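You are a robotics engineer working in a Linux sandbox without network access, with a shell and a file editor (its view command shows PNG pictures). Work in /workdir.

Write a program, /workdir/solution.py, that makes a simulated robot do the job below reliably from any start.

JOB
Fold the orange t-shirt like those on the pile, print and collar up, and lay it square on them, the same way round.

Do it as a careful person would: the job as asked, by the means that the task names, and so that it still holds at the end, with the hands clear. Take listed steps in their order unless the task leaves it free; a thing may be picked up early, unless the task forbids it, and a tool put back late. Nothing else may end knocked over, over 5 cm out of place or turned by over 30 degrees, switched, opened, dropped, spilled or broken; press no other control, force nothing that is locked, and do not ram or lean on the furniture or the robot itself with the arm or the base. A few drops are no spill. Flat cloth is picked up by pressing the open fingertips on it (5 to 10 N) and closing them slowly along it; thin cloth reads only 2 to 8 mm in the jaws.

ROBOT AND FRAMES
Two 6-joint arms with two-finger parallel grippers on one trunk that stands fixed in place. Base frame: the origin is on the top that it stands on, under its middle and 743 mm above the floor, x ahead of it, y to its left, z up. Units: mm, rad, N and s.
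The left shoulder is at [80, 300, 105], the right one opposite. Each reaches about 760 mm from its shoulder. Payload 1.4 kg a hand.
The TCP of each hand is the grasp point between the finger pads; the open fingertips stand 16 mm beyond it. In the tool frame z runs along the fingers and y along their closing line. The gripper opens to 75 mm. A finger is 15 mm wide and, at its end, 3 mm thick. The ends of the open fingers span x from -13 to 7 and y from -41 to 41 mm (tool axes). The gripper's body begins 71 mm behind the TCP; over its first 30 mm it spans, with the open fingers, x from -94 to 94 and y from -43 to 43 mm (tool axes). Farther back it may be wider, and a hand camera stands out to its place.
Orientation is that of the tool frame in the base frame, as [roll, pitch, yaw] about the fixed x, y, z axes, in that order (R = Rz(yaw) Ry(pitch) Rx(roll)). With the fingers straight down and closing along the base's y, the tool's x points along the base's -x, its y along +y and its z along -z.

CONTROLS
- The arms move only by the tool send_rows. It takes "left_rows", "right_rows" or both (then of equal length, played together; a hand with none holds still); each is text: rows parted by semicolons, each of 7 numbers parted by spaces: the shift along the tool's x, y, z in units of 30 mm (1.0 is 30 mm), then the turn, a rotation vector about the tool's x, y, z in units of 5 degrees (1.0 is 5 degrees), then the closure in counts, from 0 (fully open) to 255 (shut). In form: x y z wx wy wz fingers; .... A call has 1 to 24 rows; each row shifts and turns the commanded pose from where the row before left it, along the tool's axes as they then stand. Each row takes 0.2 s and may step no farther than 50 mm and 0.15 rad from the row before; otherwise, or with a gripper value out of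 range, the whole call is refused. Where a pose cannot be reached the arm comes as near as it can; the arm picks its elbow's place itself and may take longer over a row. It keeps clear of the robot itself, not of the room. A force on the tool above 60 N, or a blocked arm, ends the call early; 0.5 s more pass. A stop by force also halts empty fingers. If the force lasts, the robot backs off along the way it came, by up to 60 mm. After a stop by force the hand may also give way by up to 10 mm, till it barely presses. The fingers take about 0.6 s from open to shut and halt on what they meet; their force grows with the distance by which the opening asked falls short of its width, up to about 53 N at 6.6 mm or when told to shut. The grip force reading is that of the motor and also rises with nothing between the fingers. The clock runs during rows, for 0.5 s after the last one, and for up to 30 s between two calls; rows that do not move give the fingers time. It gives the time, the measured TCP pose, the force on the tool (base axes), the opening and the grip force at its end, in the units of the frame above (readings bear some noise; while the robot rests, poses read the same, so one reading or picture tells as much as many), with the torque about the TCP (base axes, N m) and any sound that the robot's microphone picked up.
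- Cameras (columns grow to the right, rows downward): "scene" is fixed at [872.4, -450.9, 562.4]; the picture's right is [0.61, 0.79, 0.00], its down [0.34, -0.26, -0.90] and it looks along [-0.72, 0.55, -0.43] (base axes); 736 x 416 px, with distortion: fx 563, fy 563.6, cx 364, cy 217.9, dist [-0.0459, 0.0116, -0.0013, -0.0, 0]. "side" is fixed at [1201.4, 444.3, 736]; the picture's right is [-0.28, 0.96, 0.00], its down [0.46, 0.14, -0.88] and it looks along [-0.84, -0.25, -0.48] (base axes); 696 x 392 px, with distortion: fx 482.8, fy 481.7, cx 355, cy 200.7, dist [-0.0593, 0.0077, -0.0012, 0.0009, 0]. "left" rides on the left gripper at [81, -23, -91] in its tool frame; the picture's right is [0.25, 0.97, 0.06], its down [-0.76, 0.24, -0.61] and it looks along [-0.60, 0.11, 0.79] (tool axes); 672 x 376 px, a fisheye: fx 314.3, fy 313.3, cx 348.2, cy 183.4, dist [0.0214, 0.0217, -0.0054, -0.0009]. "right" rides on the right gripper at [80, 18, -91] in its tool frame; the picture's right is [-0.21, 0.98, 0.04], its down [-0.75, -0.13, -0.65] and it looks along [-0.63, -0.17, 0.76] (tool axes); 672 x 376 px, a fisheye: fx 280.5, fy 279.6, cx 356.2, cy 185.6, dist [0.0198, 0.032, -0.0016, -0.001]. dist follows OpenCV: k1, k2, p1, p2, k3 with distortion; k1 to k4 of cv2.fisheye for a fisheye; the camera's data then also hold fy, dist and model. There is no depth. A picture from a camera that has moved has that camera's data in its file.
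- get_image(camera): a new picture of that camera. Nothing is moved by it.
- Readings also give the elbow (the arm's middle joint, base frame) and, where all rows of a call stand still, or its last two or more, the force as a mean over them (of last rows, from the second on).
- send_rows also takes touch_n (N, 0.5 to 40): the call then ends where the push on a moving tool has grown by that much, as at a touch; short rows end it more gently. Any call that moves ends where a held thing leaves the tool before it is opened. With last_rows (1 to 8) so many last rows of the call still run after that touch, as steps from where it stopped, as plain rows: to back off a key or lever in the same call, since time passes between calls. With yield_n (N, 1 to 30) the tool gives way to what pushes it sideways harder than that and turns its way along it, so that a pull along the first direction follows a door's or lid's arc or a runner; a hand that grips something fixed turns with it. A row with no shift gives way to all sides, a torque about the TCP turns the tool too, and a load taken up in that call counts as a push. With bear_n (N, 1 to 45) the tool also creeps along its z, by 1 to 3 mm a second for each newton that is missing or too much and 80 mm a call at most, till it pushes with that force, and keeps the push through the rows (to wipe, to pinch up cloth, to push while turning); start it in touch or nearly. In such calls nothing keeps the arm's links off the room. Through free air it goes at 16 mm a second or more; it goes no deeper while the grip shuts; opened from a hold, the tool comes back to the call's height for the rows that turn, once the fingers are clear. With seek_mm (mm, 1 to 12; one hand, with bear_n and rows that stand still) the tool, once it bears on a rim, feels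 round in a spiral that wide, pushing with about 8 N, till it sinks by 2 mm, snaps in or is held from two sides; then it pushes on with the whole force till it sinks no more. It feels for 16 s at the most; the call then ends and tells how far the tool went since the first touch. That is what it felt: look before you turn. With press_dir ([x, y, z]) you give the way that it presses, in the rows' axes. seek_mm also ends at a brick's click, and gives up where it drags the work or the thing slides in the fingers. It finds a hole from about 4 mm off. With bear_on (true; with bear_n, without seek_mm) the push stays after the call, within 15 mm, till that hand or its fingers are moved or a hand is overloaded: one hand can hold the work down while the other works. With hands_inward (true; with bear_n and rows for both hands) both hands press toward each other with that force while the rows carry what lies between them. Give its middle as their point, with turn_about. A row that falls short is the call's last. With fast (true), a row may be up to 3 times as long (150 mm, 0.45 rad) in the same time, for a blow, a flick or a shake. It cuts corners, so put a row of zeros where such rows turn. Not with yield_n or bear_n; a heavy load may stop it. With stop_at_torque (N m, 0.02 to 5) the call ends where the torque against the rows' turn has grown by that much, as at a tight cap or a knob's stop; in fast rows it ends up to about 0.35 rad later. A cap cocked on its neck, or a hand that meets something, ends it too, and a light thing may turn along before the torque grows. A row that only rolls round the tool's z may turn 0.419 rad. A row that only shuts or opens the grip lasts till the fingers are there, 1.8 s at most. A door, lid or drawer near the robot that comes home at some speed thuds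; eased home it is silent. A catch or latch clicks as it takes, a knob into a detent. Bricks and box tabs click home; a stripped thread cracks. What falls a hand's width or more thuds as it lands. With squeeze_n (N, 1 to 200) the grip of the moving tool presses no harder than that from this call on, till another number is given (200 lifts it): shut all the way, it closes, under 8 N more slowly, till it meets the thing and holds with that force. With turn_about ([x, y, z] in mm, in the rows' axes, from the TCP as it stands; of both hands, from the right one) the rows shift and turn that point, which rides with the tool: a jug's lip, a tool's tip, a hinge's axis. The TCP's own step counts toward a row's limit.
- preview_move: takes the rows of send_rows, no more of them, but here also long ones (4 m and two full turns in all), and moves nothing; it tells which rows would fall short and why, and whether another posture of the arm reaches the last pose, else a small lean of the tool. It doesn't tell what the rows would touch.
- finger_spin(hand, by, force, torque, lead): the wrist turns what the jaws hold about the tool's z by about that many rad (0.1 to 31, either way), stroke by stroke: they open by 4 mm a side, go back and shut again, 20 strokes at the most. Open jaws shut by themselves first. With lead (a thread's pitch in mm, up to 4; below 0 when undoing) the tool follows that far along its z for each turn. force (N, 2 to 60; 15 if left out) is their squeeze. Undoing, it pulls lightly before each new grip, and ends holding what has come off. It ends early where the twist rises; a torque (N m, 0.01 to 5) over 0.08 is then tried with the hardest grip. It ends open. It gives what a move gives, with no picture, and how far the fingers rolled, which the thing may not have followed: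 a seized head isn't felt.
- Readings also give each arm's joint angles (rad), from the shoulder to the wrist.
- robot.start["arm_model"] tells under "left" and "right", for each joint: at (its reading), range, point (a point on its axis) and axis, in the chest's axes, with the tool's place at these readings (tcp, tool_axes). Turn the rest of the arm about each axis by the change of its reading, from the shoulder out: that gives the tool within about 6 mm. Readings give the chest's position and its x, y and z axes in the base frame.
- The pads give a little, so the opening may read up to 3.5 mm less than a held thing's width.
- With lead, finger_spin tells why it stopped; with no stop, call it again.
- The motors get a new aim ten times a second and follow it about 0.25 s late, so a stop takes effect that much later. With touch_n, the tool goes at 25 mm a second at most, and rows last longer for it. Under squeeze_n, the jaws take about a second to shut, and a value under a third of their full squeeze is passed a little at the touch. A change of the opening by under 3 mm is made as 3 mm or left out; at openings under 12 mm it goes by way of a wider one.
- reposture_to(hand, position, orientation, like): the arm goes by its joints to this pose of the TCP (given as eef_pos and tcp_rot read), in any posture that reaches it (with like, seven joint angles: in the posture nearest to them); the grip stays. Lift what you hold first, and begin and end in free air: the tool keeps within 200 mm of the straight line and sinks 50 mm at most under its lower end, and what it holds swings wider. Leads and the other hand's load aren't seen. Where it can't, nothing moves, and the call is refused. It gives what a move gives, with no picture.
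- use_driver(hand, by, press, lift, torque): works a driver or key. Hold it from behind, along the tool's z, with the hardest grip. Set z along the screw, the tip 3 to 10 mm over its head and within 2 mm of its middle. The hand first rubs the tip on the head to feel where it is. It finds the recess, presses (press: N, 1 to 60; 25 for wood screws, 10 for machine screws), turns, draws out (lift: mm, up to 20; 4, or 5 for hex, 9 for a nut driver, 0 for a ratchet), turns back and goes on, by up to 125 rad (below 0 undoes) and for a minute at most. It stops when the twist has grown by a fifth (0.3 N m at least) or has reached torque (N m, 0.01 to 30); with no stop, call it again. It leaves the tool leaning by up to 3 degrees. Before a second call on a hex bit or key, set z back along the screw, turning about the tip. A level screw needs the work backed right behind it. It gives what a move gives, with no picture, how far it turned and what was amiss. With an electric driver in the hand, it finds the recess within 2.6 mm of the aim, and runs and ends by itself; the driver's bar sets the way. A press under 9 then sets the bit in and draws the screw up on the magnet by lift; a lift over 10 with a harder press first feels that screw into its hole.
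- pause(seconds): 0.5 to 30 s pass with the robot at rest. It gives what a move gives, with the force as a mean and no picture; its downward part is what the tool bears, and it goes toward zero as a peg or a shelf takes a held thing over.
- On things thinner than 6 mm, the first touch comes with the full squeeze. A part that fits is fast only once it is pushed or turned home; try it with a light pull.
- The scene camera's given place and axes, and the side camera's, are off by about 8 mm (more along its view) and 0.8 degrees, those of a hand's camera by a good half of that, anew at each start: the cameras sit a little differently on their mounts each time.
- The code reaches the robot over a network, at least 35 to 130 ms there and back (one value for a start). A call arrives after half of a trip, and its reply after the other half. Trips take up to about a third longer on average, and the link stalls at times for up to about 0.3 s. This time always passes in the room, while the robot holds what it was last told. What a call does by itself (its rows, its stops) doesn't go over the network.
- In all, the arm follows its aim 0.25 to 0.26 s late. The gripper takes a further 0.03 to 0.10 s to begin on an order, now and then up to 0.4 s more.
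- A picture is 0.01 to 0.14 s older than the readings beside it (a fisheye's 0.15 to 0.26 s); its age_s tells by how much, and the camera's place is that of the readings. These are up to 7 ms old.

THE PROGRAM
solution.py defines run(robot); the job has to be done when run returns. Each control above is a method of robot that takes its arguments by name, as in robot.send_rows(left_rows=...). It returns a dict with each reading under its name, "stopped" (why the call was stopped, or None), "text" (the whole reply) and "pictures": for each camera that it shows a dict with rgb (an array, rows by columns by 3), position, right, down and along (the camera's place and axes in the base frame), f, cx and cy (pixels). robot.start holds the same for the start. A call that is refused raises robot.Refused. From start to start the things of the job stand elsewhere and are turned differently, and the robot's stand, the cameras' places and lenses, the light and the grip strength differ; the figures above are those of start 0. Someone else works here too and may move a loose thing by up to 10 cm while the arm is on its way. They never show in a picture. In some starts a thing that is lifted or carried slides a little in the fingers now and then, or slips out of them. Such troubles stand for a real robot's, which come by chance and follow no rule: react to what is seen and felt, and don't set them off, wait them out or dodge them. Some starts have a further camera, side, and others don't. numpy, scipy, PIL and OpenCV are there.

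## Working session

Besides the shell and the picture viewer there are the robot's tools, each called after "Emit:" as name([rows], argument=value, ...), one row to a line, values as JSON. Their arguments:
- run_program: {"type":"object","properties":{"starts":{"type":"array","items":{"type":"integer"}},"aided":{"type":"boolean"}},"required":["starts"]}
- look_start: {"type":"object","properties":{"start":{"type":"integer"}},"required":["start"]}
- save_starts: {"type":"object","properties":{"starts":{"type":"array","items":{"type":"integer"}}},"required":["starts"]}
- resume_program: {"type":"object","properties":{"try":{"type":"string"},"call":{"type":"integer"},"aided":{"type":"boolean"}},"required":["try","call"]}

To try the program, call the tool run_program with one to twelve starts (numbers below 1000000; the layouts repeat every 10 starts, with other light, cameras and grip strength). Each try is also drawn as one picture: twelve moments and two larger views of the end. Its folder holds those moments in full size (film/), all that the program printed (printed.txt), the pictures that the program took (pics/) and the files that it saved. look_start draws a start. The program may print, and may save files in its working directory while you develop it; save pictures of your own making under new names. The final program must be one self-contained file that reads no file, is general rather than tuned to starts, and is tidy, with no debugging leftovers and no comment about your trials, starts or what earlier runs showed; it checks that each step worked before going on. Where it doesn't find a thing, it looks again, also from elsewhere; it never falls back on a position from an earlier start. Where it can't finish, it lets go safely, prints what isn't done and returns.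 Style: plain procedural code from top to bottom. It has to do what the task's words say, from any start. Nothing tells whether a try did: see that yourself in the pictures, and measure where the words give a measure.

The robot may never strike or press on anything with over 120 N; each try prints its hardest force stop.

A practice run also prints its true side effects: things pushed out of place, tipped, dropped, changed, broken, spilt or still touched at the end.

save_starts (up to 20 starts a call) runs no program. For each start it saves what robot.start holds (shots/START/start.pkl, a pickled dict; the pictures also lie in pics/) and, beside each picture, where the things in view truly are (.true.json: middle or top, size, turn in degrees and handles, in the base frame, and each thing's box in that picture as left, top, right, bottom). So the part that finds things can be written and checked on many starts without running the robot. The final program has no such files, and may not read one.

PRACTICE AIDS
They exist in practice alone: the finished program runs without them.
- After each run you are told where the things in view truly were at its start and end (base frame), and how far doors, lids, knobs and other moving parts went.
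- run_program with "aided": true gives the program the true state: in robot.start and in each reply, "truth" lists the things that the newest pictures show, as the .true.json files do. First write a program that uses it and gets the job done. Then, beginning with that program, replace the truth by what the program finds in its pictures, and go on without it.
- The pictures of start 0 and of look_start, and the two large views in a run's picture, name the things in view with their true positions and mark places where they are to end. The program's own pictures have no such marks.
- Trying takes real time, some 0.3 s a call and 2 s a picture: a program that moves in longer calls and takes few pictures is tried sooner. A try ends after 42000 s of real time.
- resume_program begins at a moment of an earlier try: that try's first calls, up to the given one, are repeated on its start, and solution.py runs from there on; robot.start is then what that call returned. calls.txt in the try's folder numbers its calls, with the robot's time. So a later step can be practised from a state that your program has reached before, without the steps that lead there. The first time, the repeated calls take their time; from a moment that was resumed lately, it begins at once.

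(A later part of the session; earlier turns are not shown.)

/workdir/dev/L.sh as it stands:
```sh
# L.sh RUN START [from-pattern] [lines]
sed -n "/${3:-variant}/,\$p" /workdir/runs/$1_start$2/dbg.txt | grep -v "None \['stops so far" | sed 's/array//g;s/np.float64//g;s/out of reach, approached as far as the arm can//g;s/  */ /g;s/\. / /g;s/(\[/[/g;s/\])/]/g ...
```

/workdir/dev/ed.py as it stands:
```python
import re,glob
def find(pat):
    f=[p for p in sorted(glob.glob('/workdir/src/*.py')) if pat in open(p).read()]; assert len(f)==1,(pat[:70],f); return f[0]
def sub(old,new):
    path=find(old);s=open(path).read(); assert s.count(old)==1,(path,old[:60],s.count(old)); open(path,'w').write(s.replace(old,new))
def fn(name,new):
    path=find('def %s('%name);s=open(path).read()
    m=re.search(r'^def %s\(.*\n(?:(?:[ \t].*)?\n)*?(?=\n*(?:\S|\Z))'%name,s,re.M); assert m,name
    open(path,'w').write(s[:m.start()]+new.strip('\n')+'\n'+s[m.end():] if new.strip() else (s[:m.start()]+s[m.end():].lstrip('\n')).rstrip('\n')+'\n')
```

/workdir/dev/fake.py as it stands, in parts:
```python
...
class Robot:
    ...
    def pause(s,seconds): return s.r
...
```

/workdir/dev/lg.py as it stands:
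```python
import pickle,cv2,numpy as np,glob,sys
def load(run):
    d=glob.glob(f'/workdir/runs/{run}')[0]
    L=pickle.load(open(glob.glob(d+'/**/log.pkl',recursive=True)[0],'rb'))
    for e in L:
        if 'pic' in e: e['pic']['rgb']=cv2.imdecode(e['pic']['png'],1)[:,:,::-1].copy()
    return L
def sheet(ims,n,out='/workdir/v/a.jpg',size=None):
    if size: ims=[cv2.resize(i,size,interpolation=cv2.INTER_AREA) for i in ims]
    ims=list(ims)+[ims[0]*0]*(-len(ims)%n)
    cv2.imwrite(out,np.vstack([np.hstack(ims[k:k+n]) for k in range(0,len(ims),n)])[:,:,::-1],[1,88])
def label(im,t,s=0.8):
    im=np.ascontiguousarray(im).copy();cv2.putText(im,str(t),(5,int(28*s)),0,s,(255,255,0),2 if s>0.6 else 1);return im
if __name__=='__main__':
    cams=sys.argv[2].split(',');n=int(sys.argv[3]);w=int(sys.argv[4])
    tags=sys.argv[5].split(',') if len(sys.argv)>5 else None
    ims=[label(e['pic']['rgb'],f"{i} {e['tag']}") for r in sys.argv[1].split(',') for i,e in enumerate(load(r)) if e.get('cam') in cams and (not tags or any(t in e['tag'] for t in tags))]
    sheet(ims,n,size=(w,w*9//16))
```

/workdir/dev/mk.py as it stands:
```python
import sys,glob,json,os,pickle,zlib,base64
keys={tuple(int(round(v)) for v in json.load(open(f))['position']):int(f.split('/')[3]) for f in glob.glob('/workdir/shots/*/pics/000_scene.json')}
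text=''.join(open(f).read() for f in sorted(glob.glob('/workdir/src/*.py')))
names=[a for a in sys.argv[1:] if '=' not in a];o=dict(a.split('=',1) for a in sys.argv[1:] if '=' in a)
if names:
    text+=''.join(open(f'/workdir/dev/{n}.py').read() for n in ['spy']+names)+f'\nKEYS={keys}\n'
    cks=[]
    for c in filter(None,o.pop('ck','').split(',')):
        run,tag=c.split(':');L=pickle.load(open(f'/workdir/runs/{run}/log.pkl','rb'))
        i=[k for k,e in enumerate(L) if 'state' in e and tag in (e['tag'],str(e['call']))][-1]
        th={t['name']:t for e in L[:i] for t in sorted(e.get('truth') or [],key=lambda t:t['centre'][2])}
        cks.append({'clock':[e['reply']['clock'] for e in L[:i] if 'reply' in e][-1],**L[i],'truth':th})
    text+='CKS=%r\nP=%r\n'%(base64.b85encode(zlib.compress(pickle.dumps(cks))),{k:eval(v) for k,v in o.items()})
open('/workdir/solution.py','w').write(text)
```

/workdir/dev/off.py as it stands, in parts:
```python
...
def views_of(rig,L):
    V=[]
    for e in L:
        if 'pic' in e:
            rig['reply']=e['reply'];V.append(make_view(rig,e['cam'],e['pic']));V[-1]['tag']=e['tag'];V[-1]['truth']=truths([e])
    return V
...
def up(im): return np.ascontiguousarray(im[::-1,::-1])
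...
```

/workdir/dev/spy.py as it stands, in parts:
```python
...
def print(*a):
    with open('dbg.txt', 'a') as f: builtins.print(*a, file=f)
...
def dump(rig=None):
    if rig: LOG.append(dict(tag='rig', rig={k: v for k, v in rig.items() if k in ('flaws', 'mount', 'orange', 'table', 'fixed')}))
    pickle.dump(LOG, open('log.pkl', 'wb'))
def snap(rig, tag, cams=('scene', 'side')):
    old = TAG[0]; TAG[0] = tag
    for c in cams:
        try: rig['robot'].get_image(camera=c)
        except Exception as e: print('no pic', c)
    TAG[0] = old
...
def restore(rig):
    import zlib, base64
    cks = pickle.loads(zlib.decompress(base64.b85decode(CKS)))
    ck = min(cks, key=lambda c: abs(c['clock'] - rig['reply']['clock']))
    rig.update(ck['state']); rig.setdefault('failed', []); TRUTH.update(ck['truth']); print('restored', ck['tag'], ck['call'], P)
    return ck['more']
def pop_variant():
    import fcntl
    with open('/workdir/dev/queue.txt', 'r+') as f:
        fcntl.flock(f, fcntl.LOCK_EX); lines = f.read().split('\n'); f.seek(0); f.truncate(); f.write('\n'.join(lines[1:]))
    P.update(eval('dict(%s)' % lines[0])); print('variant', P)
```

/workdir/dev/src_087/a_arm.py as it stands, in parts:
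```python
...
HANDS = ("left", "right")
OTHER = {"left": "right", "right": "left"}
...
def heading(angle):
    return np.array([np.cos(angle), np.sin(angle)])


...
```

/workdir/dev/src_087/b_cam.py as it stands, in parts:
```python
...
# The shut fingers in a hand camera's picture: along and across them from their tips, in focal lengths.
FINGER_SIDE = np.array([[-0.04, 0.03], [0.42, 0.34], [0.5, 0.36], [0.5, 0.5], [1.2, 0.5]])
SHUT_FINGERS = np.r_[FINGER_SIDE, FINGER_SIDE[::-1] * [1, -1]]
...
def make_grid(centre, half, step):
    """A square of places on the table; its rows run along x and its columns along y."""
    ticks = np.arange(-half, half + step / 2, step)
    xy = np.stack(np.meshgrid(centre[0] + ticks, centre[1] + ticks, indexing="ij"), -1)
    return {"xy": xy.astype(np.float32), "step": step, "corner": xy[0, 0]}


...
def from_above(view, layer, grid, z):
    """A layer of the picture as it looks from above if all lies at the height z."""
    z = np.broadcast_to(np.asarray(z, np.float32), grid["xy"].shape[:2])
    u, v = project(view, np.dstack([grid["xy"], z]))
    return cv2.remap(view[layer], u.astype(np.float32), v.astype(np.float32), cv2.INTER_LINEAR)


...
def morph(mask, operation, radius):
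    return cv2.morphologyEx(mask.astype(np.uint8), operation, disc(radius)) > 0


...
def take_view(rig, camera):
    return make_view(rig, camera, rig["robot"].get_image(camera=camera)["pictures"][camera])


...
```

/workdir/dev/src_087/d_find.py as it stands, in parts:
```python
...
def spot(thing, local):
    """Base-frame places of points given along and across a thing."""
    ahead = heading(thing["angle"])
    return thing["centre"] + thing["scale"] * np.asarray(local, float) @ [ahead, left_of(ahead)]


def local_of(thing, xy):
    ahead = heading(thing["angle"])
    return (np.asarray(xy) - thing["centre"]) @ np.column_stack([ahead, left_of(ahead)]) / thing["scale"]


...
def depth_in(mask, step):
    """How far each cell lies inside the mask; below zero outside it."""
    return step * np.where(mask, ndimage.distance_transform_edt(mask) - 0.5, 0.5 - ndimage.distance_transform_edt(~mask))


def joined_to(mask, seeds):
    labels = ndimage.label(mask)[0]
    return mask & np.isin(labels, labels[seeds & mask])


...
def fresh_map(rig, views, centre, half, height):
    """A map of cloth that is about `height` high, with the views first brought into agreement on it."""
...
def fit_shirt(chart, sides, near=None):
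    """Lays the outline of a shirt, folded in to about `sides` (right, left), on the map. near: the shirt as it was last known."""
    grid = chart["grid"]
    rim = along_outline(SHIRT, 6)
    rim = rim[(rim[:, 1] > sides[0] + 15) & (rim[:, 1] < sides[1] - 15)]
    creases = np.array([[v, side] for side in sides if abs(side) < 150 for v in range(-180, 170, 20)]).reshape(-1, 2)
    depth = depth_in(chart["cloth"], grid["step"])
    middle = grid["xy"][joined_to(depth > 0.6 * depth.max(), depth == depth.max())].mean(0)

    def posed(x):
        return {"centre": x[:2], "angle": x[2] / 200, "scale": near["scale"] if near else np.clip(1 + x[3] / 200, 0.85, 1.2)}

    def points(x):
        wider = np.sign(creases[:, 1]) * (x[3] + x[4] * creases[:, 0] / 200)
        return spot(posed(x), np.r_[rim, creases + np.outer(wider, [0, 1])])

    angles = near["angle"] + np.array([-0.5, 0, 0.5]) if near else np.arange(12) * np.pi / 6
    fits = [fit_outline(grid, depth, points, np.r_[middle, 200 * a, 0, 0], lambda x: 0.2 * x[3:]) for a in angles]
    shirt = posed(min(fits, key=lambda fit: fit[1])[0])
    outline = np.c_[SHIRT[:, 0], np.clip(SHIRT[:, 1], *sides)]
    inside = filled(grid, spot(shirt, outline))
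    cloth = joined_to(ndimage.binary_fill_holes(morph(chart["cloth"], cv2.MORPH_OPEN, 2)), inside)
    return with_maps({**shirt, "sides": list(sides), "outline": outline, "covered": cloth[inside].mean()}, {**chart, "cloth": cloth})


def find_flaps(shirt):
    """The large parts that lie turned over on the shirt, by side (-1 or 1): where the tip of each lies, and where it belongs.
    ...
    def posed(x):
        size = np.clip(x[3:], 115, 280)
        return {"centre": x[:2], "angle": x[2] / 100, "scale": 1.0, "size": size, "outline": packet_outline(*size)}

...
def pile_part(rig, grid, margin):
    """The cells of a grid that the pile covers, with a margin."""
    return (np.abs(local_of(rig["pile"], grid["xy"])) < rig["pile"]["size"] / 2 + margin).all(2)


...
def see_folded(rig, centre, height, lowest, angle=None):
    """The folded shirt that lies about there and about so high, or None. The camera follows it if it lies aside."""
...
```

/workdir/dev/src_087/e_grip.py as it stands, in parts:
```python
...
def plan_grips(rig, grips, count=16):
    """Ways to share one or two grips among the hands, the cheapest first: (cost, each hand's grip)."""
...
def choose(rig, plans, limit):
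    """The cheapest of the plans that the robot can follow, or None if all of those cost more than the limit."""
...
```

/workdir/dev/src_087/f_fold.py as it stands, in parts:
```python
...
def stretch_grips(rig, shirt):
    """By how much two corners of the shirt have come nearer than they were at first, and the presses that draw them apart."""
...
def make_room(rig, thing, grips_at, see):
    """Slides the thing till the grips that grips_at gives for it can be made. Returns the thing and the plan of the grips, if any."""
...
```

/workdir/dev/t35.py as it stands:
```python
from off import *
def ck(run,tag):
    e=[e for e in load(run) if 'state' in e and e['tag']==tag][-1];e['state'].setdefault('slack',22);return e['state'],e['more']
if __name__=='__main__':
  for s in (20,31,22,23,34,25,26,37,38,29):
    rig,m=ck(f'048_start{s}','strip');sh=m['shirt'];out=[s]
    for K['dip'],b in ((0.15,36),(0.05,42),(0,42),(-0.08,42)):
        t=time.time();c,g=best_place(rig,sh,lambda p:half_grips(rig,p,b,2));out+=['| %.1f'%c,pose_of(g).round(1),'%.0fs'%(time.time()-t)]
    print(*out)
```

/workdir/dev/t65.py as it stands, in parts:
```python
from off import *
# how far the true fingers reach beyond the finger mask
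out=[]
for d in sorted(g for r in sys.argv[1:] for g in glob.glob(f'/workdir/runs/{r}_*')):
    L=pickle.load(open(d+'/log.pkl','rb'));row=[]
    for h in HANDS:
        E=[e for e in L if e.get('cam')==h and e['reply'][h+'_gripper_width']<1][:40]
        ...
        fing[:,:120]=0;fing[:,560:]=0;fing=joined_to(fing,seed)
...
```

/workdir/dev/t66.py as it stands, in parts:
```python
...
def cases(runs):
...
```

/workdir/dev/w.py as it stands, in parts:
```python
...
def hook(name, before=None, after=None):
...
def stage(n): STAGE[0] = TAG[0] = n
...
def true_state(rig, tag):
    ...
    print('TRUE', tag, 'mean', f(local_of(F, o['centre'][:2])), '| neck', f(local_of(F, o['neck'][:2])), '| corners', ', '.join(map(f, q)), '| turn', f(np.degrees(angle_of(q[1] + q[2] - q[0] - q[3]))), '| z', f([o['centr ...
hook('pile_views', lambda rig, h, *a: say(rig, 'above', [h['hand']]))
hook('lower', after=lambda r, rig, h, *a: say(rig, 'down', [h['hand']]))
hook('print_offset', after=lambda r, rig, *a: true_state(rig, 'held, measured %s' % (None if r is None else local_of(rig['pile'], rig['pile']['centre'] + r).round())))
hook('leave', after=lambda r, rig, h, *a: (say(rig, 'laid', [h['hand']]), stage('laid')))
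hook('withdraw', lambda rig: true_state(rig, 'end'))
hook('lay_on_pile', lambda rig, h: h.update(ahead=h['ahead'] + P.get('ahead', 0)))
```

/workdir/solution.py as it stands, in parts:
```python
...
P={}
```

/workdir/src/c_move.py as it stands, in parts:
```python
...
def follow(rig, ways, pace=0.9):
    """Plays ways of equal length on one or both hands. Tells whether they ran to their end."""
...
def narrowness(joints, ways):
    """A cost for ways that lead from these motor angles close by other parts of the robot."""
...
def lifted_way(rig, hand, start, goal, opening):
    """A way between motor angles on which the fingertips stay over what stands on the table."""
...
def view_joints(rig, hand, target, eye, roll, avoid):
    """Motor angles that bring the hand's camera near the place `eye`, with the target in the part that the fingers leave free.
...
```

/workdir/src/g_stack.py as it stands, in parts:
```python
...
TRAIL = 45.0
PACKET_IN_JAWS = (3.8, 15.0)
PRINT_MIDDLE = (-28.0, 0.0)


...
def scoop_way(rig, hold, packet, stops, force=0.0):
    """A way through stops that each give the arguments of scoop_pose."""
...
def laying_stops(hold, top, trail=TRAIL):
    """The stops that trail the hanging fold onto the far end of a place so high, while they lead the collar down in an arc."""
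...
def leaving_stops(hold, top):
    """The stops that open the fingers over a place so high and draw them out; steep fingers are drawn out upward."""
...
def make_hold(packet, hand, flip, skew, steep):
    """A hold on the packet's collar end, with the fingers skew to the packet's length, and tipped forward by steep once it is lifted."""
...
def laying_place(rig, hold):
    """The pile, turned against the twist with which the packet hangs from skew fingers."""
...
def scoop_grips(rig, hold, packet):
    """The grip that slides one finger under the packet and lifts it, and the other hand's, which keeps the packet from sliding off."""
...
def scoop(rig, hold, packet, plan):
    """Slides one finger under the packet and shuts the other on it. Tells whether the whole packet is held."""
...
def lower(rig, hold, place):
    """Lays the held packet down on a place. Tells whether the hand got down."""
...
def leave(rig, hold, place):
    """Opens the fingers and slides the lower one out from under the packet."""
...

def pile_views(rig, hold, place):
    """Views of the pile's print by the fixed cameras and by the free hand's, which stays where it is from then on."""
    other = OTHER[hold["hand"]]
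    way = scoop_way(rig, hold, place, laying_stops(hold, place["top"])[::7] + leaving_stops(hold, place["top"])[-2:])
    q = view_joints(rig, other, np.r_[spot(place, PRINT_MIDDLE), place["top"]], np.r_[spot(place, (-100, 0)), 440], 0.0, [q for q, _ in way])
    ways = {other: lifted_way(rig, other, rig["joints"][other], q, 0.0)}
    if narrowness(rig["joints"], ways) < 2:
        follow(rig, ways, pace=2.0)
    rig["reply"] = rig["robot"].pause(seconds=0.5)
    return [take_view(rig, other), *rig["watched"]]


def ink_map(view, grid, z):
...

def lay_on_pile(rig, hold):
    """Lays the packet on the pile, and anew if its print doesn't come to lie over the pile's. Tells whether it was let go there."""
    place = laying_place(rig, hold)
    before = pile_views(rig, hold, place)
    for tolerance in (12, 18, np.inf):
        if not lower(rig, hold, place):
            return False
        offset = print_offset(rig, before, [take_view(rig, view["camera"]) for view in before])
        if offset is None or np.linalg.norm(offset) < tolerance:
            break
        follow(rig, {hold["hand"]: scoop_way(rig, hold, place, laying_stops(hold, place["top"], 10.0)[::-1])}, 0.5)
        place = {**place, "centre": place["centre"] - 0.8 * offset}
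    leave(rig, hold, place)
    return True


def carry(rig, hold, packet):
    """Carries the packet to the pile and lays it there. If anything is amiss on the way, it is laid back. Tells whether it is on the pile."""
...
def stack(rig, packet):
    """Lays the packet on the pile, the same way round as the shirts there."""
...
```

```bash
cd /workdir/dev; W=200 bash L.sh 092 104 "CHECKPOINT packet" 60; cat off.py | head -60
```

```text
CHECKPOINT packet 288
== pile seen call 306 clock 394.4 real 1282
 (673,-137) 120 scale 1.0 size [201.18 188.34] top 50.13 print 5004.0
== flat seen call 318 clock 406.6 real 1294
 (408,-51) -28 scale 1.0 size [190.36 168.69] top 32.15 print 4178.25
best place 1.4 (328,148) -138 s
best place 1.1 (288,48) -108 sc
hold {'hand': 'right', 'flip': 0, 'skew': (0.8), 'steep': 0.3, 'at': [42.23, -2.87], 'hang': (137.40665025788894), 'ahead': (16.400000000000002)}
best place 1.4 (328,148) -138 s
choose 1660.4 limit 1.7 None
choose 0.0 limit 3.0 None
choose 0.0 limit 3.0 [(0.0)], {'right': ([409., -51.], [-0.38, 0.92, 0 ], [ 0., 0., -1.])})
slide 12
== slid seen call 351 clock 446.4 real 1482
 (359,64) -98 scale 1.0 size [188.48 169.24] top 29.44 print 4338.0
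best place 0.8 (359,144) -138 s
choose 104.4 limit 2.1 None
choose 0.0 limit 3.0 [(0.0)], {'left': ([360., 64.], [1., 0., 0.], [ 0., 0., -1.])})
slide 12
== slid seen call 374 clock 472.0 real 1613
 (356,141) -143 scale 1.0 size [189.62 171.56] top 29.45 print 4479.75
best place 0.0 (356,141) -143 s
choose 0.0 limit 4.3 [(0.0)], {'right': ([309., 31.], [-0.04, -0.32, -0.95], [ 0.13, 0.94, -0.32]), 'left': ([409., 180.], [-0.59, 0.81, 0 ], [-0.16, -0.12, -0.98])})
CHECKPOINT scoop 378
== scooped call 389 clock 495.0 real 1784
 right [304.5 28.7 106.2] off [-2.5 -2.4 -0.1] q [ 0.74 -0.1 2.68 -0.6 -0.65 -1.88] F [-0.2, -0.2, -0.6] w 75.1
 scooped [[365.0, 148.0, 8.0], 31.0), [666.0, -138.0, 19.0], 28.0), [671.0, -139.0, 38.0], 48.0)]
== pile seen call 410 clock 512.4 real 1802
 (673,-137) 120 scale 1.0 size [201.06 188.34] top 49.97 print 5028.75
== flat seen call 422 clock 524.9 real 1814
 (353,148) -145 scale 1.0 size [189.36 168.12] top 30.01 print 4410.0
best place 0.7 (353,148) -175 s
best place 0.7 (353,148) -115 s
hold {'hand': 'right', 'flip': 0, 'skew': (0.8), 'steep': 0.3, 'at': [41.73, -2.87], 'hang': (136.40996802540593), 'ahead': (16.400000000000002)}
best place 0.7 (353,148) -175 s
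choose 2.7 limit 1.0 None
choose 0.0 limit 3.0 [(0.0)], {'left': ([354., 148.], [1., 0., 0.], [ 0., 0., -1.])})
slide 12
== slid seen call 445 clock 552.8 real 1944
 (351,148) -172 scale 1.0 size [190.55 170.18] top 27.78 print 4495.5
best place 0.0 (351,148) -172 s
choose 0.0 limit 1.3 [(0.0)], {'right': ([257., 75.], [-0.19, -0.26, -0.95], [ 0.57, 0.76, -0.32]), 'left': ([416., 157.], [-0.13, 0.99, 0 ], [-0.2 , -0.03, -0.98])})
CHECKPOINT scoop 449
== scooped call 460 clock 575.5 real 2131
 right [256.5 73.1 105 ] off [-0.3 -2.7 -3.1] q [ 1.35 -0.01 2.61 -0.68 0.39 -1.48] F [0.6, -0.4, -0.9] w 74.8
 scooped [[364.0, 149.0, 8.0], 30.0)]
== pile seen call 481 clock 593.1 real 2151
 (673,-136) 119 scale 1.0 size [201.8 187.99] top 50.0 print 4986.0
== flat seen call 493 clock 605.7 real 2164
 (351,151) -172 scale 1.0 size [187.9 170.51] top 30.14 print 4443.75
best place 0.8 (351,271) -172 s
hold {'hand': 'right', 'flip': 0, 'skew': (0.8), 'steep': 0.3, 'at': [41 , -2.87], 'hang': (134.95072870704826), 'ahead': (16.400000000000002)}
best place 0.8 (351,271) -172 s
choose 3.2 limit 1.1 None
choose 0.0 limit 3.0 [(0.0)], {'left': ([352., 151.], [1., 0., 0.], [ 0., 0., -1.])})
slide 12
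== slid seen call 516 clock 633.9 real 2322
 (358,267) -172 scale 1.0 size [189.12 169.35] top 27.47 print 4511.25
best place 0.6 (358,267) -172 s
choose 0.6 limit 1.9 [(1.0)], {'right': ([264., 195.], [-0.2 , -0.26, -0.95], [ 0.57, 0.76, -0.32]), 'left': ([423., 276.], [0.27, 0.96, 0 ], [ 0.54, -0.15, -0.83])})
import sys,time,glob
from lg import load,sheet,label
for f in sorted(glob.glob('/workdir/src/*.py')): exec(compile(open(f).read(),f,'exec'))
np.set_printoptions(precision=2,suppress=True,linewidth=200)
def blank():
    return dict(flaws={'left':np.zeros(45),'right':np.zeros(45),'scene':np.zeros(6),'side':np.zeros(6)},mount={},orange={},ties=[],table=-5.,fixed={},first={h:np.array([0,.45,1.33,1.38,0,0]) for h in HANDS},joints={h:PARKED.copy() for h in HANDS})
def truths(L):
    return {t['name']:t for e in L for t in sorted(e.get('truth') or [],key=lambda t:t['centre'][2])}
def views_of(rig,L):
    V=[]
    for e in L:
        if 'pic' in e:
            rig['reply']=e['reply'];V.append(make_view(rig,e['cam'],e['pic']));V[-1]['tag']=e['tag'];V[-1]['truth']=truths([e])
    return V
def px(grid,p): return tuple(((np.array(p[:2])-grid['corner'])/grid['step']).round().astype(int)[::-1].tolist())
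def up(im): return np.ascontiguousarray(im[::-1,::-1])
import pickle
def calibrated(s):
    L=load(f'007_start{s}');rig,plays=pickle.load(open(f'/tmp/cal{s}.pkl','rb'));rig.update({k:blank()[k] for k in ('fixed','first','joints')});V=views_of(rig,L)
    for v,p in zip(V,plays): v['play']=p;place_view(rig,v)
    return rig,V,truths(L)
```

```bash
cd /workdir/dev; cat > e24.py <<'EOF'

hook('holding', after=lambda r, rig, hand, *a: print('holding', r, rig['reply'][hand + '_gripper_width'], rig['reply'][hand + '_grasp_force'], a))
def main(rig):
    packet = restore(rig)['packet']; pop_variant(); globals().update({k: v for k, v in P.items() if k.isupper()})
    hold = {**make_hold(packet, *P['hold']), **P.get('more', {})}
    plan = choose(rig, plan_grips(rig, scoop_grips(rig, hold, packet)), 12)
    if not plan: packet, plan = make_room(rig, packet, lambda placed: scoop_grips(rig, hold, placed), see_packet)
    if scoop(rig, hold, packet, plan) and carry(rig, hold, packet):
        stage('laid'); see_folded(rig, rig['pile']['centre'], rig['pile']['top'] + 28, 28, rig['pile']['angle']); true_state(rig, 'end'); snap(rig, 'laid', ['side', 'scene'])
EOF
printf "hold=('right',0,0.8,0.3),PACKET_IN_JAWS=(1.5,15)\nhold=('right',0,0.6,0.3),PACKET_IN_JAWS=(1.5,15)\n" > queue.txt; python mk.py w e24 ck=092_start104:378; sed -n 376,391p ../runs/092_start104/calls.txt | cut -c1-200
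```

```text
376 473.3 s get_image
377 473.6 s preview_move
378 474.6 s pause
379 478.7 s send_rows
380 479.4 s send_rows
381 479.5 s get_image
382 479.6 s get_image
383 481.3 s send_rows
384 486.1 s send_rows
385 489.1 s send_rows
386 491.1 s send_rows
387 492.8 s send_rows
388 494.2 s send_rows
389 495.0 s send_rows
390 495.1 s get_image
391 495.2 s get_image
```

Emit:
resume_program(try="092_start104", call=378, aided=true)

```text
start 104: the program ran to its end; ended at 522 s after 40 calls; force stops 0; side effects: none; picture: runs/093_start104/film.png
truly, at the start (base frame, mm): orange club t-shirt middle [327.0, -59.0, -1.0], its own corners (two of the hem, then the upper outer ends) [[504.0, -242.0, -1.0], [205.0, -282.0, -1.0], [86.0, 11.0, 0.0], [542.0, 72.0, 0.0]], the middle of its top edge [304.0, 120.0, -1.0], 100% lying open; shirt basket middle [671.0, 164.0, 30.0], turned 9.0 degrees; folded club t-shirt middle [671.0, -139.0, 38.0]; folded club t-shirt middle [666.0, -138.0, 19.0]; shirt board middle [667.0, -137.0, 3.0], turned 31.0 degrees
truly, at the end (base frame, mm): orange club t-shirt middle [676.0, -148.0, 64.0], its own corners (two of the hem, then the upper outer ends) [[598.0, -84.0, 57.0], [665.0, -54.0, 59.0], [724.0, -145.0, 60.0], [703.0, -109.0, 81.0]], the middle of its top edge [633.0, -62.0, 60.0], 23% lying open; folded club t-shirt middle [660.0, -133.0, 37.0]; folded club t-shirt middle [657.0, -134.0, 18.0]; shirt board middle [667.0, -137.0, 3.0], turned 31.0 degrees; shirt basket middle [671.0, 164.0, 30.0], turned 9.0 degrees
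```

```bash
cd /workdir/dev; W=220 bash L.sh 093 104 variant 60
```

```text
variant {'hold': ('right', 0, 0.8, 0.3), 'PACKET_IN_JAWS': (1.5, 15)}
choose 0.0 limit 12.0 [(0.0)], {'right': ([309., 31.], [-0.04, -0.32, -0.95], [ 0.13, 0.94, -0.32]), 'left': ([409., 180.], [-0.59, 0.81, 0 ], [-0.16, -0.12, -0.98])})
CHECKPOINT scoop 2
holding True 4.1 50.7 (1.5, 15)
== scooped call 10 clock 492.3 real 1218
 right [320.7 120.1 24.8] off [-0.3 0.9 2.8] q [ 0.92 0.5 2.46 -1.04 -0.48 -1.8 ] F [-0.3, 0.0, 0.5] w 4.1
 scooped [[365.0, 149.0, 11.0], 41.0), [666.0, -138.0, 19.0], 28.0), [671.0, -139.0, 38.0], 48.0)]
holding True 4.1 50.6 (1.0499999999999998,)
holding True 4.1 51.4 (1.0499999999999998,)
holding True 4.1 51.3 (1.0499999999999998,)
== above call 18 clock 499.8 real 1288
 right [ 716.1 -215.6 233 ] off [-1.8 3.3 -7.5] q [ 0.29 0.95 0.46 0.67 0.38 -1.18] F [-2.2, -0.4, -0.7] w 4.1
== down call 22 clock 507.1 real 1366
 right [651.3 -89.6 68.5] off [ 1.8 -4.9 10.5] q [ 0.56 0.9 1.16 0.16 0.65 -0.95] F [-0.5, -1.7, 0.8] w 4.1
TRUE held, measured None mean -18 -4 | neck 73 -20 | corners -113 -50, 68 -68, 73 58, -89 67 | turn -5 | z 15 50 | board 2 3
== laid call 26 clock 509.9 real 1391
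 right [570.9 -67.7 151.6] off [-0.7 -0.9 -5.5] q [ 0.69 0.62 1.29 0.4 0.72 -0.84] F [0.0, 0.0, -0.6] w 60.3
== laid seen call 38 clock 521.2 real 1402
 (664,-137) 131 scale 1.0 size [206.03 183.12] top 81.02 print 3618.0
TRUE end mean -21 -6 | neck 75 -13 | corners -107 -67, 72 -61, 74 64, -97 60 | turn 2 | z 16 47 | board -7 -4
```

```bash
cd /workdir/dev; cat > t67.py <<'EOF'
from t66 import *
import os
C=list(cases(['092','093']))
pickle.dump(C,open('/tmp/cases.pkl','wb'))
def end_seen(rig,view,z):
    P=rig['pile'];al=np.arange(-60,-190,-1.0);ac=np.arange(-50,51,5.0)
    g={'xy':spot(P,np.stack(np.meshgrid(al,ac,indexing='ij'),-1)).astype('f4')}
    cloth,bare=(from_above(view,l,g,z)>0.5 for l in('cloth','bare'))
    k=bare.argmax(0);ok=bare.any(0)&(k>3)&cloth[np.maximum(k-3,0),np.arange(len(ac))]
    return (np.median(al[k[ok]]) if ok.sum()>=6 else np.nan),ok.sum()
for s,rig,A,B,t,pk in C:
    P=rig['pile'];z=rig['table']+P['top'];out=[s,t,'L %.0f/%.0f'%(pk['size'][0],P['size'][0])]
    for a,b in zip(A,B):
        e0,n0=end_seen(rig,a,z-12);e1,n1=end_seen(rig,b,z+12);pl=local_of(P,a['place'][:2])
        out.append('| %s (%d,%d,%d) %.0f/%d %.0f/%d d %.0f'%(a['camera'][:2],*pl,a['place'][2],e0,n0,e1,n1,e1-e0))
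    print(*out)
EOF
python t67.py; grep -h "TRUE held" ../runs/092_*/dbg.txt | cut -c1-150
```

```text
101 [-2.  7.] L 193/200 | ri (171,538,354) -99/21 -98/21 d 1 | sc (-569,631,528) -117/13 -139/6 d -22 | si (284,98,743) nan/0 nan/0 d nan
102 [7. 0.] L 191/199 | ri (51,435,377) -96/21 -84/21 d 12 | sc (488,-151,628) -94/18 -82/16 d 12 | si (-494,602,629) -103/21 -116/21 d -13
203 [-11.  -1.] L 187/202 | ri (184,464,359) -98/21 -106/21 d -8 | sc (-518,531,564) -105/21 -119/21 d -14 | si (24,937,717) -95/21 -96/21 d -1
203 [18.  6.] L 187/202 | ri (184,464,359) -98/21 -77/21 d 21 | sc (-518,531,564) -105/21 -119/21 d -14 | si (24,937,717) -95/21 -89/21 d 6
114 [-19.  -1.] L 191/202 | le (432,180,350) -88/21 nan/0 d nan | sc (406,-211,776) -93/8 -110/10 d -16 | si (-302,-96,1048) nan/0 nan/0 d nan
104 [-18.  -4.] L 190/201 | le (435,189,349) -80/21 nan/0 d nan | sc (67,-237,685) nan/0 nan/0 d nan | si (158,773,790) -93/7 -98/21 d -5
105 [-39.   7.] L 190/199 | ri (200,471,364) -95/21 -120/21 d -25 | sc (-499,357,575) nan/0 nan/0 d nan | si (252,-124,708) nan/0 nan/0 d nan
206 [-20.  -3.] L 193/200 | le (204,527,361) -95/21 nan/0 d nan | sc (45,813,713) nan/0 nan/2 d nan | si (502,-137,598) -97/11 -117/7 d -20
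107 [-15.  -9.] L 196/207 | le (268,439,356) -92/21 -119/19 d -27 | sc (434,-208,652) -89/11 -114/16 d -25 | si (-132,842,662) nan/0 -97/21 d nan
108 [2. 1.] L 191/198 | ri (229,431,368) -101/21 -95/21 d 6 | sc (102,945,736) -97/21 -88/21 d 9 | si (-278,145,726) nan/0 nan/0 d nan
119 [-8. -7.] L 187/199 | ri (242,543,354) -104/21 -105/21 d -1 | sc (-277,567,802) nan/0 nan/0 d nan | si (242,151,787) nan/0 nan/0 d nan
119 [19. -3.] L 187/199 | ri (242,543,354) -104/21 -78/21 d 26 | sc (-277,567,802) nan/0 nan/0 d nan | si (242,151,787) nan/0 nan/0 d nan
209 [-7. -4.] L 199/203 | ri (232,540,351) -101/21 -107/21 d -6 | sc (-292,672,771) -101/21 -105/19 d -4 | si (371,-14,578) nan/0 nan/0 d nan
TRUE held, measured None mean -2 7 | neck 81 3 | corners -90 -71, 78 -71, 85 83, -86 88 | turn -1 | z 14 50 | board 2 2
TRUE held, measured None mean 7 0 | neck 92 -8 | corners -80 -71, 86 -79, 91 68, -69 77 | turn -3 | z 15 45 | board 2 2
TRUE held, measured None mean -39 7 | neck 44 -9 | corners -129 -64, 36 -80, 51 73, -118 87 | turn -5 | z 12 46 | board 1 2
TRUE held, measured None mean -15 -9 | neck 73 -3 | corners -93 -90, 84 -74, 68 64, -110 61 | turn 3 | z 16 51 | board 2 1
TRUE held, measured None mean 2 1 | neck 83 -4 | corners -81 -64, 71 -80, 102 61, -80 81 | turn -6 | z 17 59 | board 2 2
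TRUE held, measured None mean -19 -1 | neck 65 1 | corners -104 -74, 62 -78, 58 75, -100 78 | turn -1 | z 16 52 | board 3 3
TRUE held, measured [-34.  -5.] mean -8 -7 | neck 71 -18 | corners -95 -65, 69 -76, 87 40, -84 76 | turn -8 | z 16 52 | board 2 2
TRUE held, measured [-11. -11.] mean 19 -3 | neck 98 -14 | corners -68 -61, 96 -72, 114 44, -58 79 | turn -8 | z 15 50 | board 2 2
TRUE held, measured [-35.  -8.] mean -11 -1 | neck 63 -11 | corners -100 -67, 68 -85, 75 64, -90 80 | turn -6 | z 14 45 | board 2 1
TRUE held, measured [-10.  -3.] mean 18 6 | neck 93 -4 | corners -72 -61, 100 -78, 106 69, -59 88 | turn -6 | z 14 46 | board 3 2
TRUE held, measured None mean -20 -3 | neck 62 -13 | corners -96 -77, 61 -79, 59 75, -106 69 | turn 1 | z 15 59 | board 2 2
TRUE held, measured None mean -7 -4 | neck 67 -7 | corners -91 -68, 69 -78, 94 48, -91 70 | turn -5 | z 15 53 | board 1 2
```

```bash
cd /workdir/dev; cp -r ../src src_092; cp w.py w_092.py; cat > p94.py <<'EOF'
from ed import *
sub('PACKET_IN_JAWS = (3.8, 15.0)\nPRINT_MIDDLE = (-28.0, 0.0)\n','PACKET_IN_JAWS = (3.3, 15.0)\n')
fn('ink_map','')
fn('pile_views','''
def pile_views(rig, hold, place):
    """Views along the pile to its far end, by fixed cameras and by the free hand's, which stays where it is from then on."""
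    other, far = OTHER[hold["hand"]], spot(place, (-place["size"][0] / 2, 0))
    way = scoop_way(rig, hold, place, laying_stops(hold, place["top"])[::7] + leaving_stops(hold, place["top"])[-2:])
    q = view_joints(rig, other, np.r_[far, place["top"]], np.r_[far, 440], 0.0, [q for q, _ in way])
    ways = {other: lifted_way(rig, other, rig["joints"][other], q, 0.0)}
    if narrowness(rig["joints"], ways) < 2:
        follow(rig, ways, pace=2.0)
    rig["reply"] = rig["robot"].pause(seconds=0.5)
    return [view for view in [take_view(rig, other), *rig["watched"]] if (view["place"][:2] - far) @ heading(place["angle"]) > 50]
''')
fn('print_offset','''
def far_end(rig, view, height):
    """Where along the pile the view shows cloth of this height to end, or None if that is hidden."""
    alongs, acrosses = np.arange(-190, -50.0), np.arange(-50, 51, 5.0)
    grid = {"xy": spot(rig["pile"], np.stack(np.meshgrid(alongs, acrosses), -1)).astype(np.float32)}
    cloth, bare = (from_above(view, layer, grid, rig["table"] + height) > 0.5 for layer in ("cloth", "bare"))
    firsts = morph(cloth, cv2.MORPH_OPEN, 2).argmax(1)
    ends = [alongs[k] for k, row in zip(firsts, bare) if k > 3 and row[k - 3]]
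    return np.median(ends) if len(ends) > 5 else None


def overhang(rig, before):
    """How far a shirt on the pile sticks out over its far end, as far as the cameras that saw the bare pile show it."""
    top = rig["pile"]["top"]
    ends = [(far_end(rig, view, top - 12), far_end(rig, take_view(rig, view["camera"]), top + 14)) for view in before]
    return np.median([old - new for old, new in ends if old and new] or [0.0])
''')
fn('lay_on_pile','''
def lay_on_pile(rig, hold):
    """Lays the packet on the pile, and anew if its fold doesn't come to lie over the pile's. Tells whether it was let go there."""
    place = laying_place(rig, hold)
    before = pile_views(rig, hold, place)
    for tolerance in (12, 17, np.inf):
        if not lower(rig, hold, place):
            return False
        excess = overhang(rig, before)
        if not -tolerance - 4 < excess < tolerance:
            follow(rig, {hold["hand"]: scoop_way(rig, hold, place, laying_stops(hold, place["top"], 10.0)[::-1])}, 0.5)
            place = {**place, "centre": spot(place, (np.clip(0.9 * excess, -18, 25), 0))}
            continue
        break
    leave(rig, hold, place)
    return True
''')
sub('''        if not -tolerance - 4 < excess < tolerance:
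            follow(rig, {hold["hand"]: scoop_way(rig, hold, place, laying_stops(hold, place["top"], 10.0)[::-1])}, 0.5)
            place = {**place, "centre": spot(place, (np.clip(0.9 * excess, -18, 25), 0))}
            continue
        break
''','''        if -tolerance - 4 < excess < tolerance:
            break
        follow(rig, {hold["hand"]: scoop_way(rig, hold, place, laying_stops(hold, place["top"], 10.0)[::-1])}, 0.5)
        place = {**place, "centre": spot(place, (np.clip(0.9 * excess, -18, 25), 0))}
''')
sub('FINGER_SIDE = np.array([[-0.04, 0.03], [0.42, 0.34], [0.5, 0.36], [0.5, 0.5], [1.2, 0.5]])','FINGER_SIDE = np.array([[-0.09, 0.07], [0.38, 0.42], [0.44, 0.6], [1.2, 0.6]])')
EOF
python p94.py; cat > t68.py <<'EOF'
from off import *
for s,rig,A,B,t,pk in pickle.load(open('/tmp/cases.pkl','rb')):
    P=rig['pile'];far=spot(P,(-P['size'][0]/2,0));top=P['top']
    E=[(a['camera'],far_end(rig,a,top-12),far_end(rig,b,top+14)) for a,b in zip(A,B) if (a['place'][:2]-far)@heading(P['angle'])>50]
    print(s,'true excess',-8-t[0],'measured',np.median([o-n for c,o,n in E if o and n] or [0]),[(c,o and float(o),n and float(n)) for c,o,n in E])
EOF
python t68.py; python t65.py 092 087
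```

```text
101 true excess -6.0 measured -2.0 [('right', -97.0, -95.0), ('side', None, None)]
102 true excess -15.0 measured -14.0 [('right', -95.0, -81.0), ('scene', -93.0, -79.0)]
203 true excess 3.0 measured 3.5 [('right', -96.0, -103.0), ('side', -94.0, -94.0)]
203 true excess -26.0 measured -14.5 [('right', -96.0, -74.0), ('side', -94.0, -87.0)]
114 true excess 11.0 measured 14.0 [('left', -87.0, None), ('scene', -92.0, -106.0)]
104 true excess 10.0 measured 5.0 [('left', -78.0, None), ('scene', None, None), ('side', -91.0, -96.0)]
105 true excess 31.0 measured -13.5 [('right', -130.5, -117.0), ('side', None, None)]
206 true excess 12.0 measured 0.0 [('left', -94.0, None), ('scene', None, None), ('side', -96.0, None)]
107 true excess 7.0 measured 23.5 [('left', -91.0, -114.0), ('scene', -88.0, -112.0)]
108 true excess -10.0 measured -9.0 [('right', -100.0, -92.0), ('scene', -96.0, -86.0)]
119 true excess 0.0 measured -1.0 [('right', -102.0, -101.0), ('side', None, None)]
119 true excess -27.0 measured -28.0 [('right', -102.0, -74.0), ('side', None, None)]
209 true excess -1.0 measured 4.0 [('right', -99.0, -103.0), ('side', None, None)]
83:  0/ 0  0/ 0 | 87:  0/ 0  0/ 0 | 90:  0/ 0  0/ 0 | 91:  0/ 0  0/ 0 | 92:  0/ 0  0/ 0 | 93:  0/ 0  0/ 0 | 94:  0/ 0  0/ 0 | 95:  0/ 0  0/ 0 | 96:  0/10  0/ 0 | 97:  0/ 0  0/ 0 | 98:  0/ 6  0/ 0 | 99:  0/ 0  0/ 0 | 100:  0/ 0  0/ 0 | 101:  0/ 0  0/ 0 | 102:  0/ 0  0/ 0 | 104:  0/ 0  0/ 0 | 105:  0/ 0  0/ 0 | 107:  0/ 0  0/ 0 | 108:  0/ 0  0/ 0 | 114:  0/ 0  0/ 0 | 119:  0/ 0  0/ 0 | 203:  0/ 0  0/ 0 | 206:  0/ 0  0/ 0 | 209:  0/ 0  0/ 0
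```

```bash
cd /workdir/dev; cat > t69.py <<'EOF'
from off import *
ims=[]
for s,rig,A,B,t,pk in pickle.load(open('/tmp/cases.pkl','rb')):
    for a,b in zip(A,B):
        if (s,a['camera']) not in (('105','right'),('206','side'),('206','left'),('107','left')): continue
        P=rig['pile'];g={'xy':spot(P,make_grid([-50,0],150,1.25)['xy'][:240,:240]).astype('f4')};z=rig['table']+P['top']
        for v,h in((a,-12),(b,14)):
            m=np.dstack([from_above(v,'cloth',g,z+h),from_above(v,'bare',g,z+h)*.5,from_above(v,'bare',g,z+h)*0])*255
            ims+=[label(up(from_above(v,'rgb',g,z+h)),s+v['camera'],.45),up(m.astype('u1'))]
sheet(ims,4)
EOF
python t69.py
```

```text
(no output)
```

View /workdir/v/a.jpg

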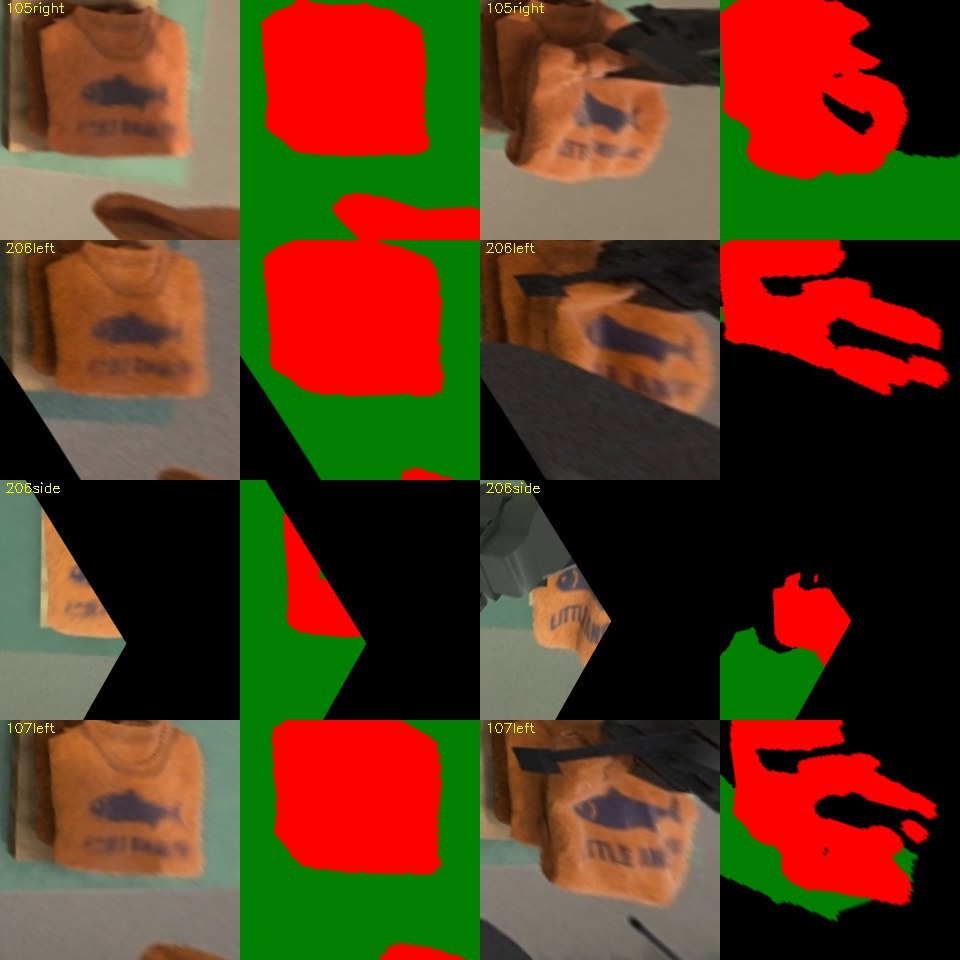

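```bash
cd /workdir/dev; cat > p95.py <<'EOF'
from ed import *
fn('far_end','''
def far_end(rig, view, height):
    """How far beyond the pile's far end the view shows cloth of this height to end; not a number if that is hidden."""
    pile, beyond = rig["pile"], np.arange(90, -40, -1.0)
    grid = {"xy": spot(pile, np.stack(np.meshgrid(-pile["size"][0] / 2 - beyond, np.arange(-50, 51, 5)), -1)).astype(np.float32)}
    cloth, bare = (from_above(view, layer, grid, rig["table"] + height) > 0.5 for layer in ("cloth", "bare"))
    ends = [beyond[k] for k, row in zip(joined_to(cloth, beyond < -30).argmax(1), bare) if k > 3 and row[k - 3]]
    return np.median(ends) if len(ends) > 4 else np.nan
''')
fn('overhang','''
def overhang(rig, before):
    """How far a shirt on the pile sticks out over its far end, as far as the cameras that saw the bare pile show it."""
    top = rig["pile"]["top"]
    ends = [(far_end(rig, view, top - 12), far_end(rig, take_view(rig, view["camera"]), top + 14)) for view in before]
    return np.median([new - old for old, new in ends if -20 < old < 12 and np.isfinite(new)] or [0.0])
''')
EOF
python p95.py; cat > t68.py <<'EOF'
from off import *
for s,rig,A,B,t,pk in pickle.load(open('/tmp/cases.pkl','rb')):
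    P=rig['pile'];far=spot(P,(-P['size'][0]/2,0));top=P['top']
    E=[(a['camera'],far_end(rig,a,top-12),far_end(rig,b,top+14)) for a,b in zip(A,B) if (a['place'][:2]-far)@heading(P['angle'])>50]
    print(s,'true excess',-8-t[0],'measured',np.median([n-o for c,o,n in E if -20<o<12 and np.isfinite(n)] or [0]),[(c,float(o),float(n)) for c,o,n in E])
EOF
python t68.py; W=170 bash L.sh 092 100 variant 45
```

```text
101 true excess -6.0 measured -3.0 [('right', -2.0, -5.0), ('side', nan, nan)]
102 true excess -15.0 measured -13.5 [('right', -5.0, -18.0), ('scene', -7.0, -21.0)]
203 true excess 3.0 measured 4.0 [('right', -5.0, 2.0), ('side', -8.0, -7.0)]
203 true excess -26.0 measured -13.5 [('right', -5.0, -26.0), ('side', -8.0, -14.0)]
114 true excess 11.0 measured 15.0 [('left', -14.0, nan), ('scene', -9.0, 6.0)]
104 true excess 10.0 measured 5.0 [('left', -22.0, nan), ('scene', nan, nan), ('side', -9.0, -4.0)]
105 true excess 31.0 measured 22.0 [('right', -5.0, 17.0), ('side', nan, nan)]
206 true excess 12.0 measured 18.0 [('left', -7.0, nan), ('scene', nan, nan), ('side', -4.0, 14.0)]
107 true excess 7.0 measured 23.5 [('left', -12.0, 11.0), ('scene', -16.0, 8.0)]
108 true excess -10.0 measured -8.5 [('right', 1.0, -7.0), ('scene', -3.0, -12.0)]
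119 true excess 0.0 measured -1.0 [('right', 3.0, 2.0), ('side', nan, nan)]
119 true excess -27.0 measured -27.0 [('right', 3.0, -24.0), ('side', nan, nan)]
209 true excess -1.0 measured 4.0 [('right', -2.0, 2.0), ('side', nan, nan)]
variant {'ahead': 0}
== pile seen call 70 clock 75.7 real 90
 (664,205) 103 scale 1.0 size [191.54 178.83] top 51.85 print 4439.25
== flat seen call 84 clock 89.1 real 112
 (306,95) 117 scale 0.99 covered 0.9
 edges [[-151, -151, -151, -227, -147], [151, 151, 149, 143, 97]]
CHECKPOINT flat 85
best place 1.6 (286,75) -122 sc
short 0 slack 14 area 29709
best place 1.6 (286,75) -122 sc
choose 3.9 limit 1.9 None
choose 1.0 limit 3.0 [(1.0)], {'right': ([170., 143.], [0.71, 0.71, 0 ], [-0.28, 0.28, -0.92]), 'left': ([449., 35.], [0.71, 0.71, 0 ], [ 0.28, -0.28, -0.92])})
slide 12
== slid seen call 109 clock 129.2 real 319
 (288,68) -120 scale 0.99 covered 0.88
 edges [[-155, -151, -149, -229, -147], [69, 151, 153, 147, 103]]
short 63 slack 14 area 28946
choose 0.5 limit 40.0 [(0.5)], {'right': ([410., 147.], [-0.71, 0.71, 0 ], [ 0.4 , 0.4 , -0.83]), 'left': ([200., 145.], [ 0.71, -0.71, 0 ], [ 0., 0., -1.])})
slide 12
== slid seen call 135 clock 163.8 real 418
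 (322,78) -119 scale 0.99 covered 0.84
 edges [[-71, -135, -145, -225, -157], [149, 151, 143, 129, 81]]
short 34 slack 14 area 27532
short 34 slack 49 area 27532
best place 0.5 (282,78) -119 sc
choose 3.7 limit 1.0 None
choose 0.0 limit 3.0 [(0.0)], {'right': ([268., -16.], [0.38, 0.92, 0 ], [ 0., 0., -1.]), 'left': ([378., 173.], [1., 0., 0.], [ 0., 0., -1.])})
slide 12
== slid seen call 158 clock 192.2 real 509
 (298,69) -122 scale 0.99 covered 0.81
 edges [[-37, -151, -151, -227, -153], [127, 133, 131, 123, 77]]
short 44 slack 49 area 26514
best place 0.4 (298,69) -122 sc
choose 0.0 limit 4.3 [(0.0)], {'right': ([338., -48.], [-0.84, 0.54, 0.05], [ 0.07, 0.19, -0.98]), 'left': ([477., 160.], [ 0.84, -0.54, -0.05], [-0.04, 0.03, -1 ])})
best place 1.3 (318,169) 177 sc
choose 47.5 limit 1.2 None
choose 0.1 limit 3.0 [(0.1)], {'left': ([158., 36.], [-0.71, 0.71, 0 ], [-0.14, -0.14, -0.98]), 'right': ([447., 116.], [-0.71, 0.71, 0 ], [ 0.28, 0.28, -0.92])})
slide 12
== slid seen call 183 clock 224.1 real 637
 (329,173) 175 scale 0.99 covered 0.79
 edges [[0, -145, -111, -227, -155], [0, 149, 151, 143, 97]]
short 60 slack 49 area 26073
choose 8.7 limit 40.0 None
best place 0.6 (309,173) 175 sc
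choose 0.2 limit 1.4 [(0.2)], {'right': ([295., 57.], [-0.6 , -0.76, -0.25], [ 0.15, 0.19, -0.97])})
```

```bash
cd /workdir/dev; cat > p96.py <<'EOF'
from ed import *
sub('''    depth = depth_in(chart["cloth"], grid["step"])
    middle = grid["xy"][joined_to''','''    cloth = ndimage.binary_fill_holes(morph(morph(chart["cloth"], cv2.MORPH_OPEN, 2), cv2.MORPH_CLOSE, 3))
    depth = depth_in(cloth, grid["step"])
    middle = grid["xy"][joined_to''')
sub('''    shirt = posed(min(fits, key=lambda fit: fit[1])[0])
''','''    shirt = posed(min(fits, key=lambda fit: fit[1] * (1 + (fit[0][2] / 200 - near["angle"]) ** 2 if near else 1))[0])
''')
sub('''    cloth = joined_to(ndimage.binary_fill_holes(morph(chart["cloth"], cv2.MORPH_OPEN, 2)), inside)
''','''    cloth = joined_to(cloth, inside)
''')
EOF
python p96.py; cat > t70.py <<'EOF'
from t35 import *
L=load('092_start100');rig,m=ck('092_start100','flat');sh=m['shirt'];ims=[]
for call,c,a in ((109,(288,68),-120),(135,(322,78),-119),(183,(329,173),175)):
    V=views_of(rig,[e for e in L if 'pic' in e and e['cam'] in HANDS and e['call']<=call][-4:])
    near={**sh,'centre':np.array(c,float),'angle':np.radians(a)}
    ch=fresh_map(rig,V,near['centre'],300,8);ch['cloth']&=~pile_part(rig,ch['grid'],8);s=fit_shirt(ch,sh['sides'],near)
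    print(s['centre'],np.degrees(s['angle']),s['covered'],stretch_grips(rig,s)[0],find_flaps(s).keys())
    im=ch['rgb'].astype('u1');im[~s['chart']['cloth']]//=3;ims.append(up(im))
sheet(ims,3)
EOF
python t70.py
```

```text
[288.71  68.47] -121.0029435855725 0.8888503855150307 7.9111023 dict_keys([1])
[322.71  78.8 ] -120.00322763499446 0.8428191812702989 35.2381 dict_keys([1])
[330.08 173.68] 175.18062201159418 0.7973259983983845 57.855667 dict_keys([1])
```

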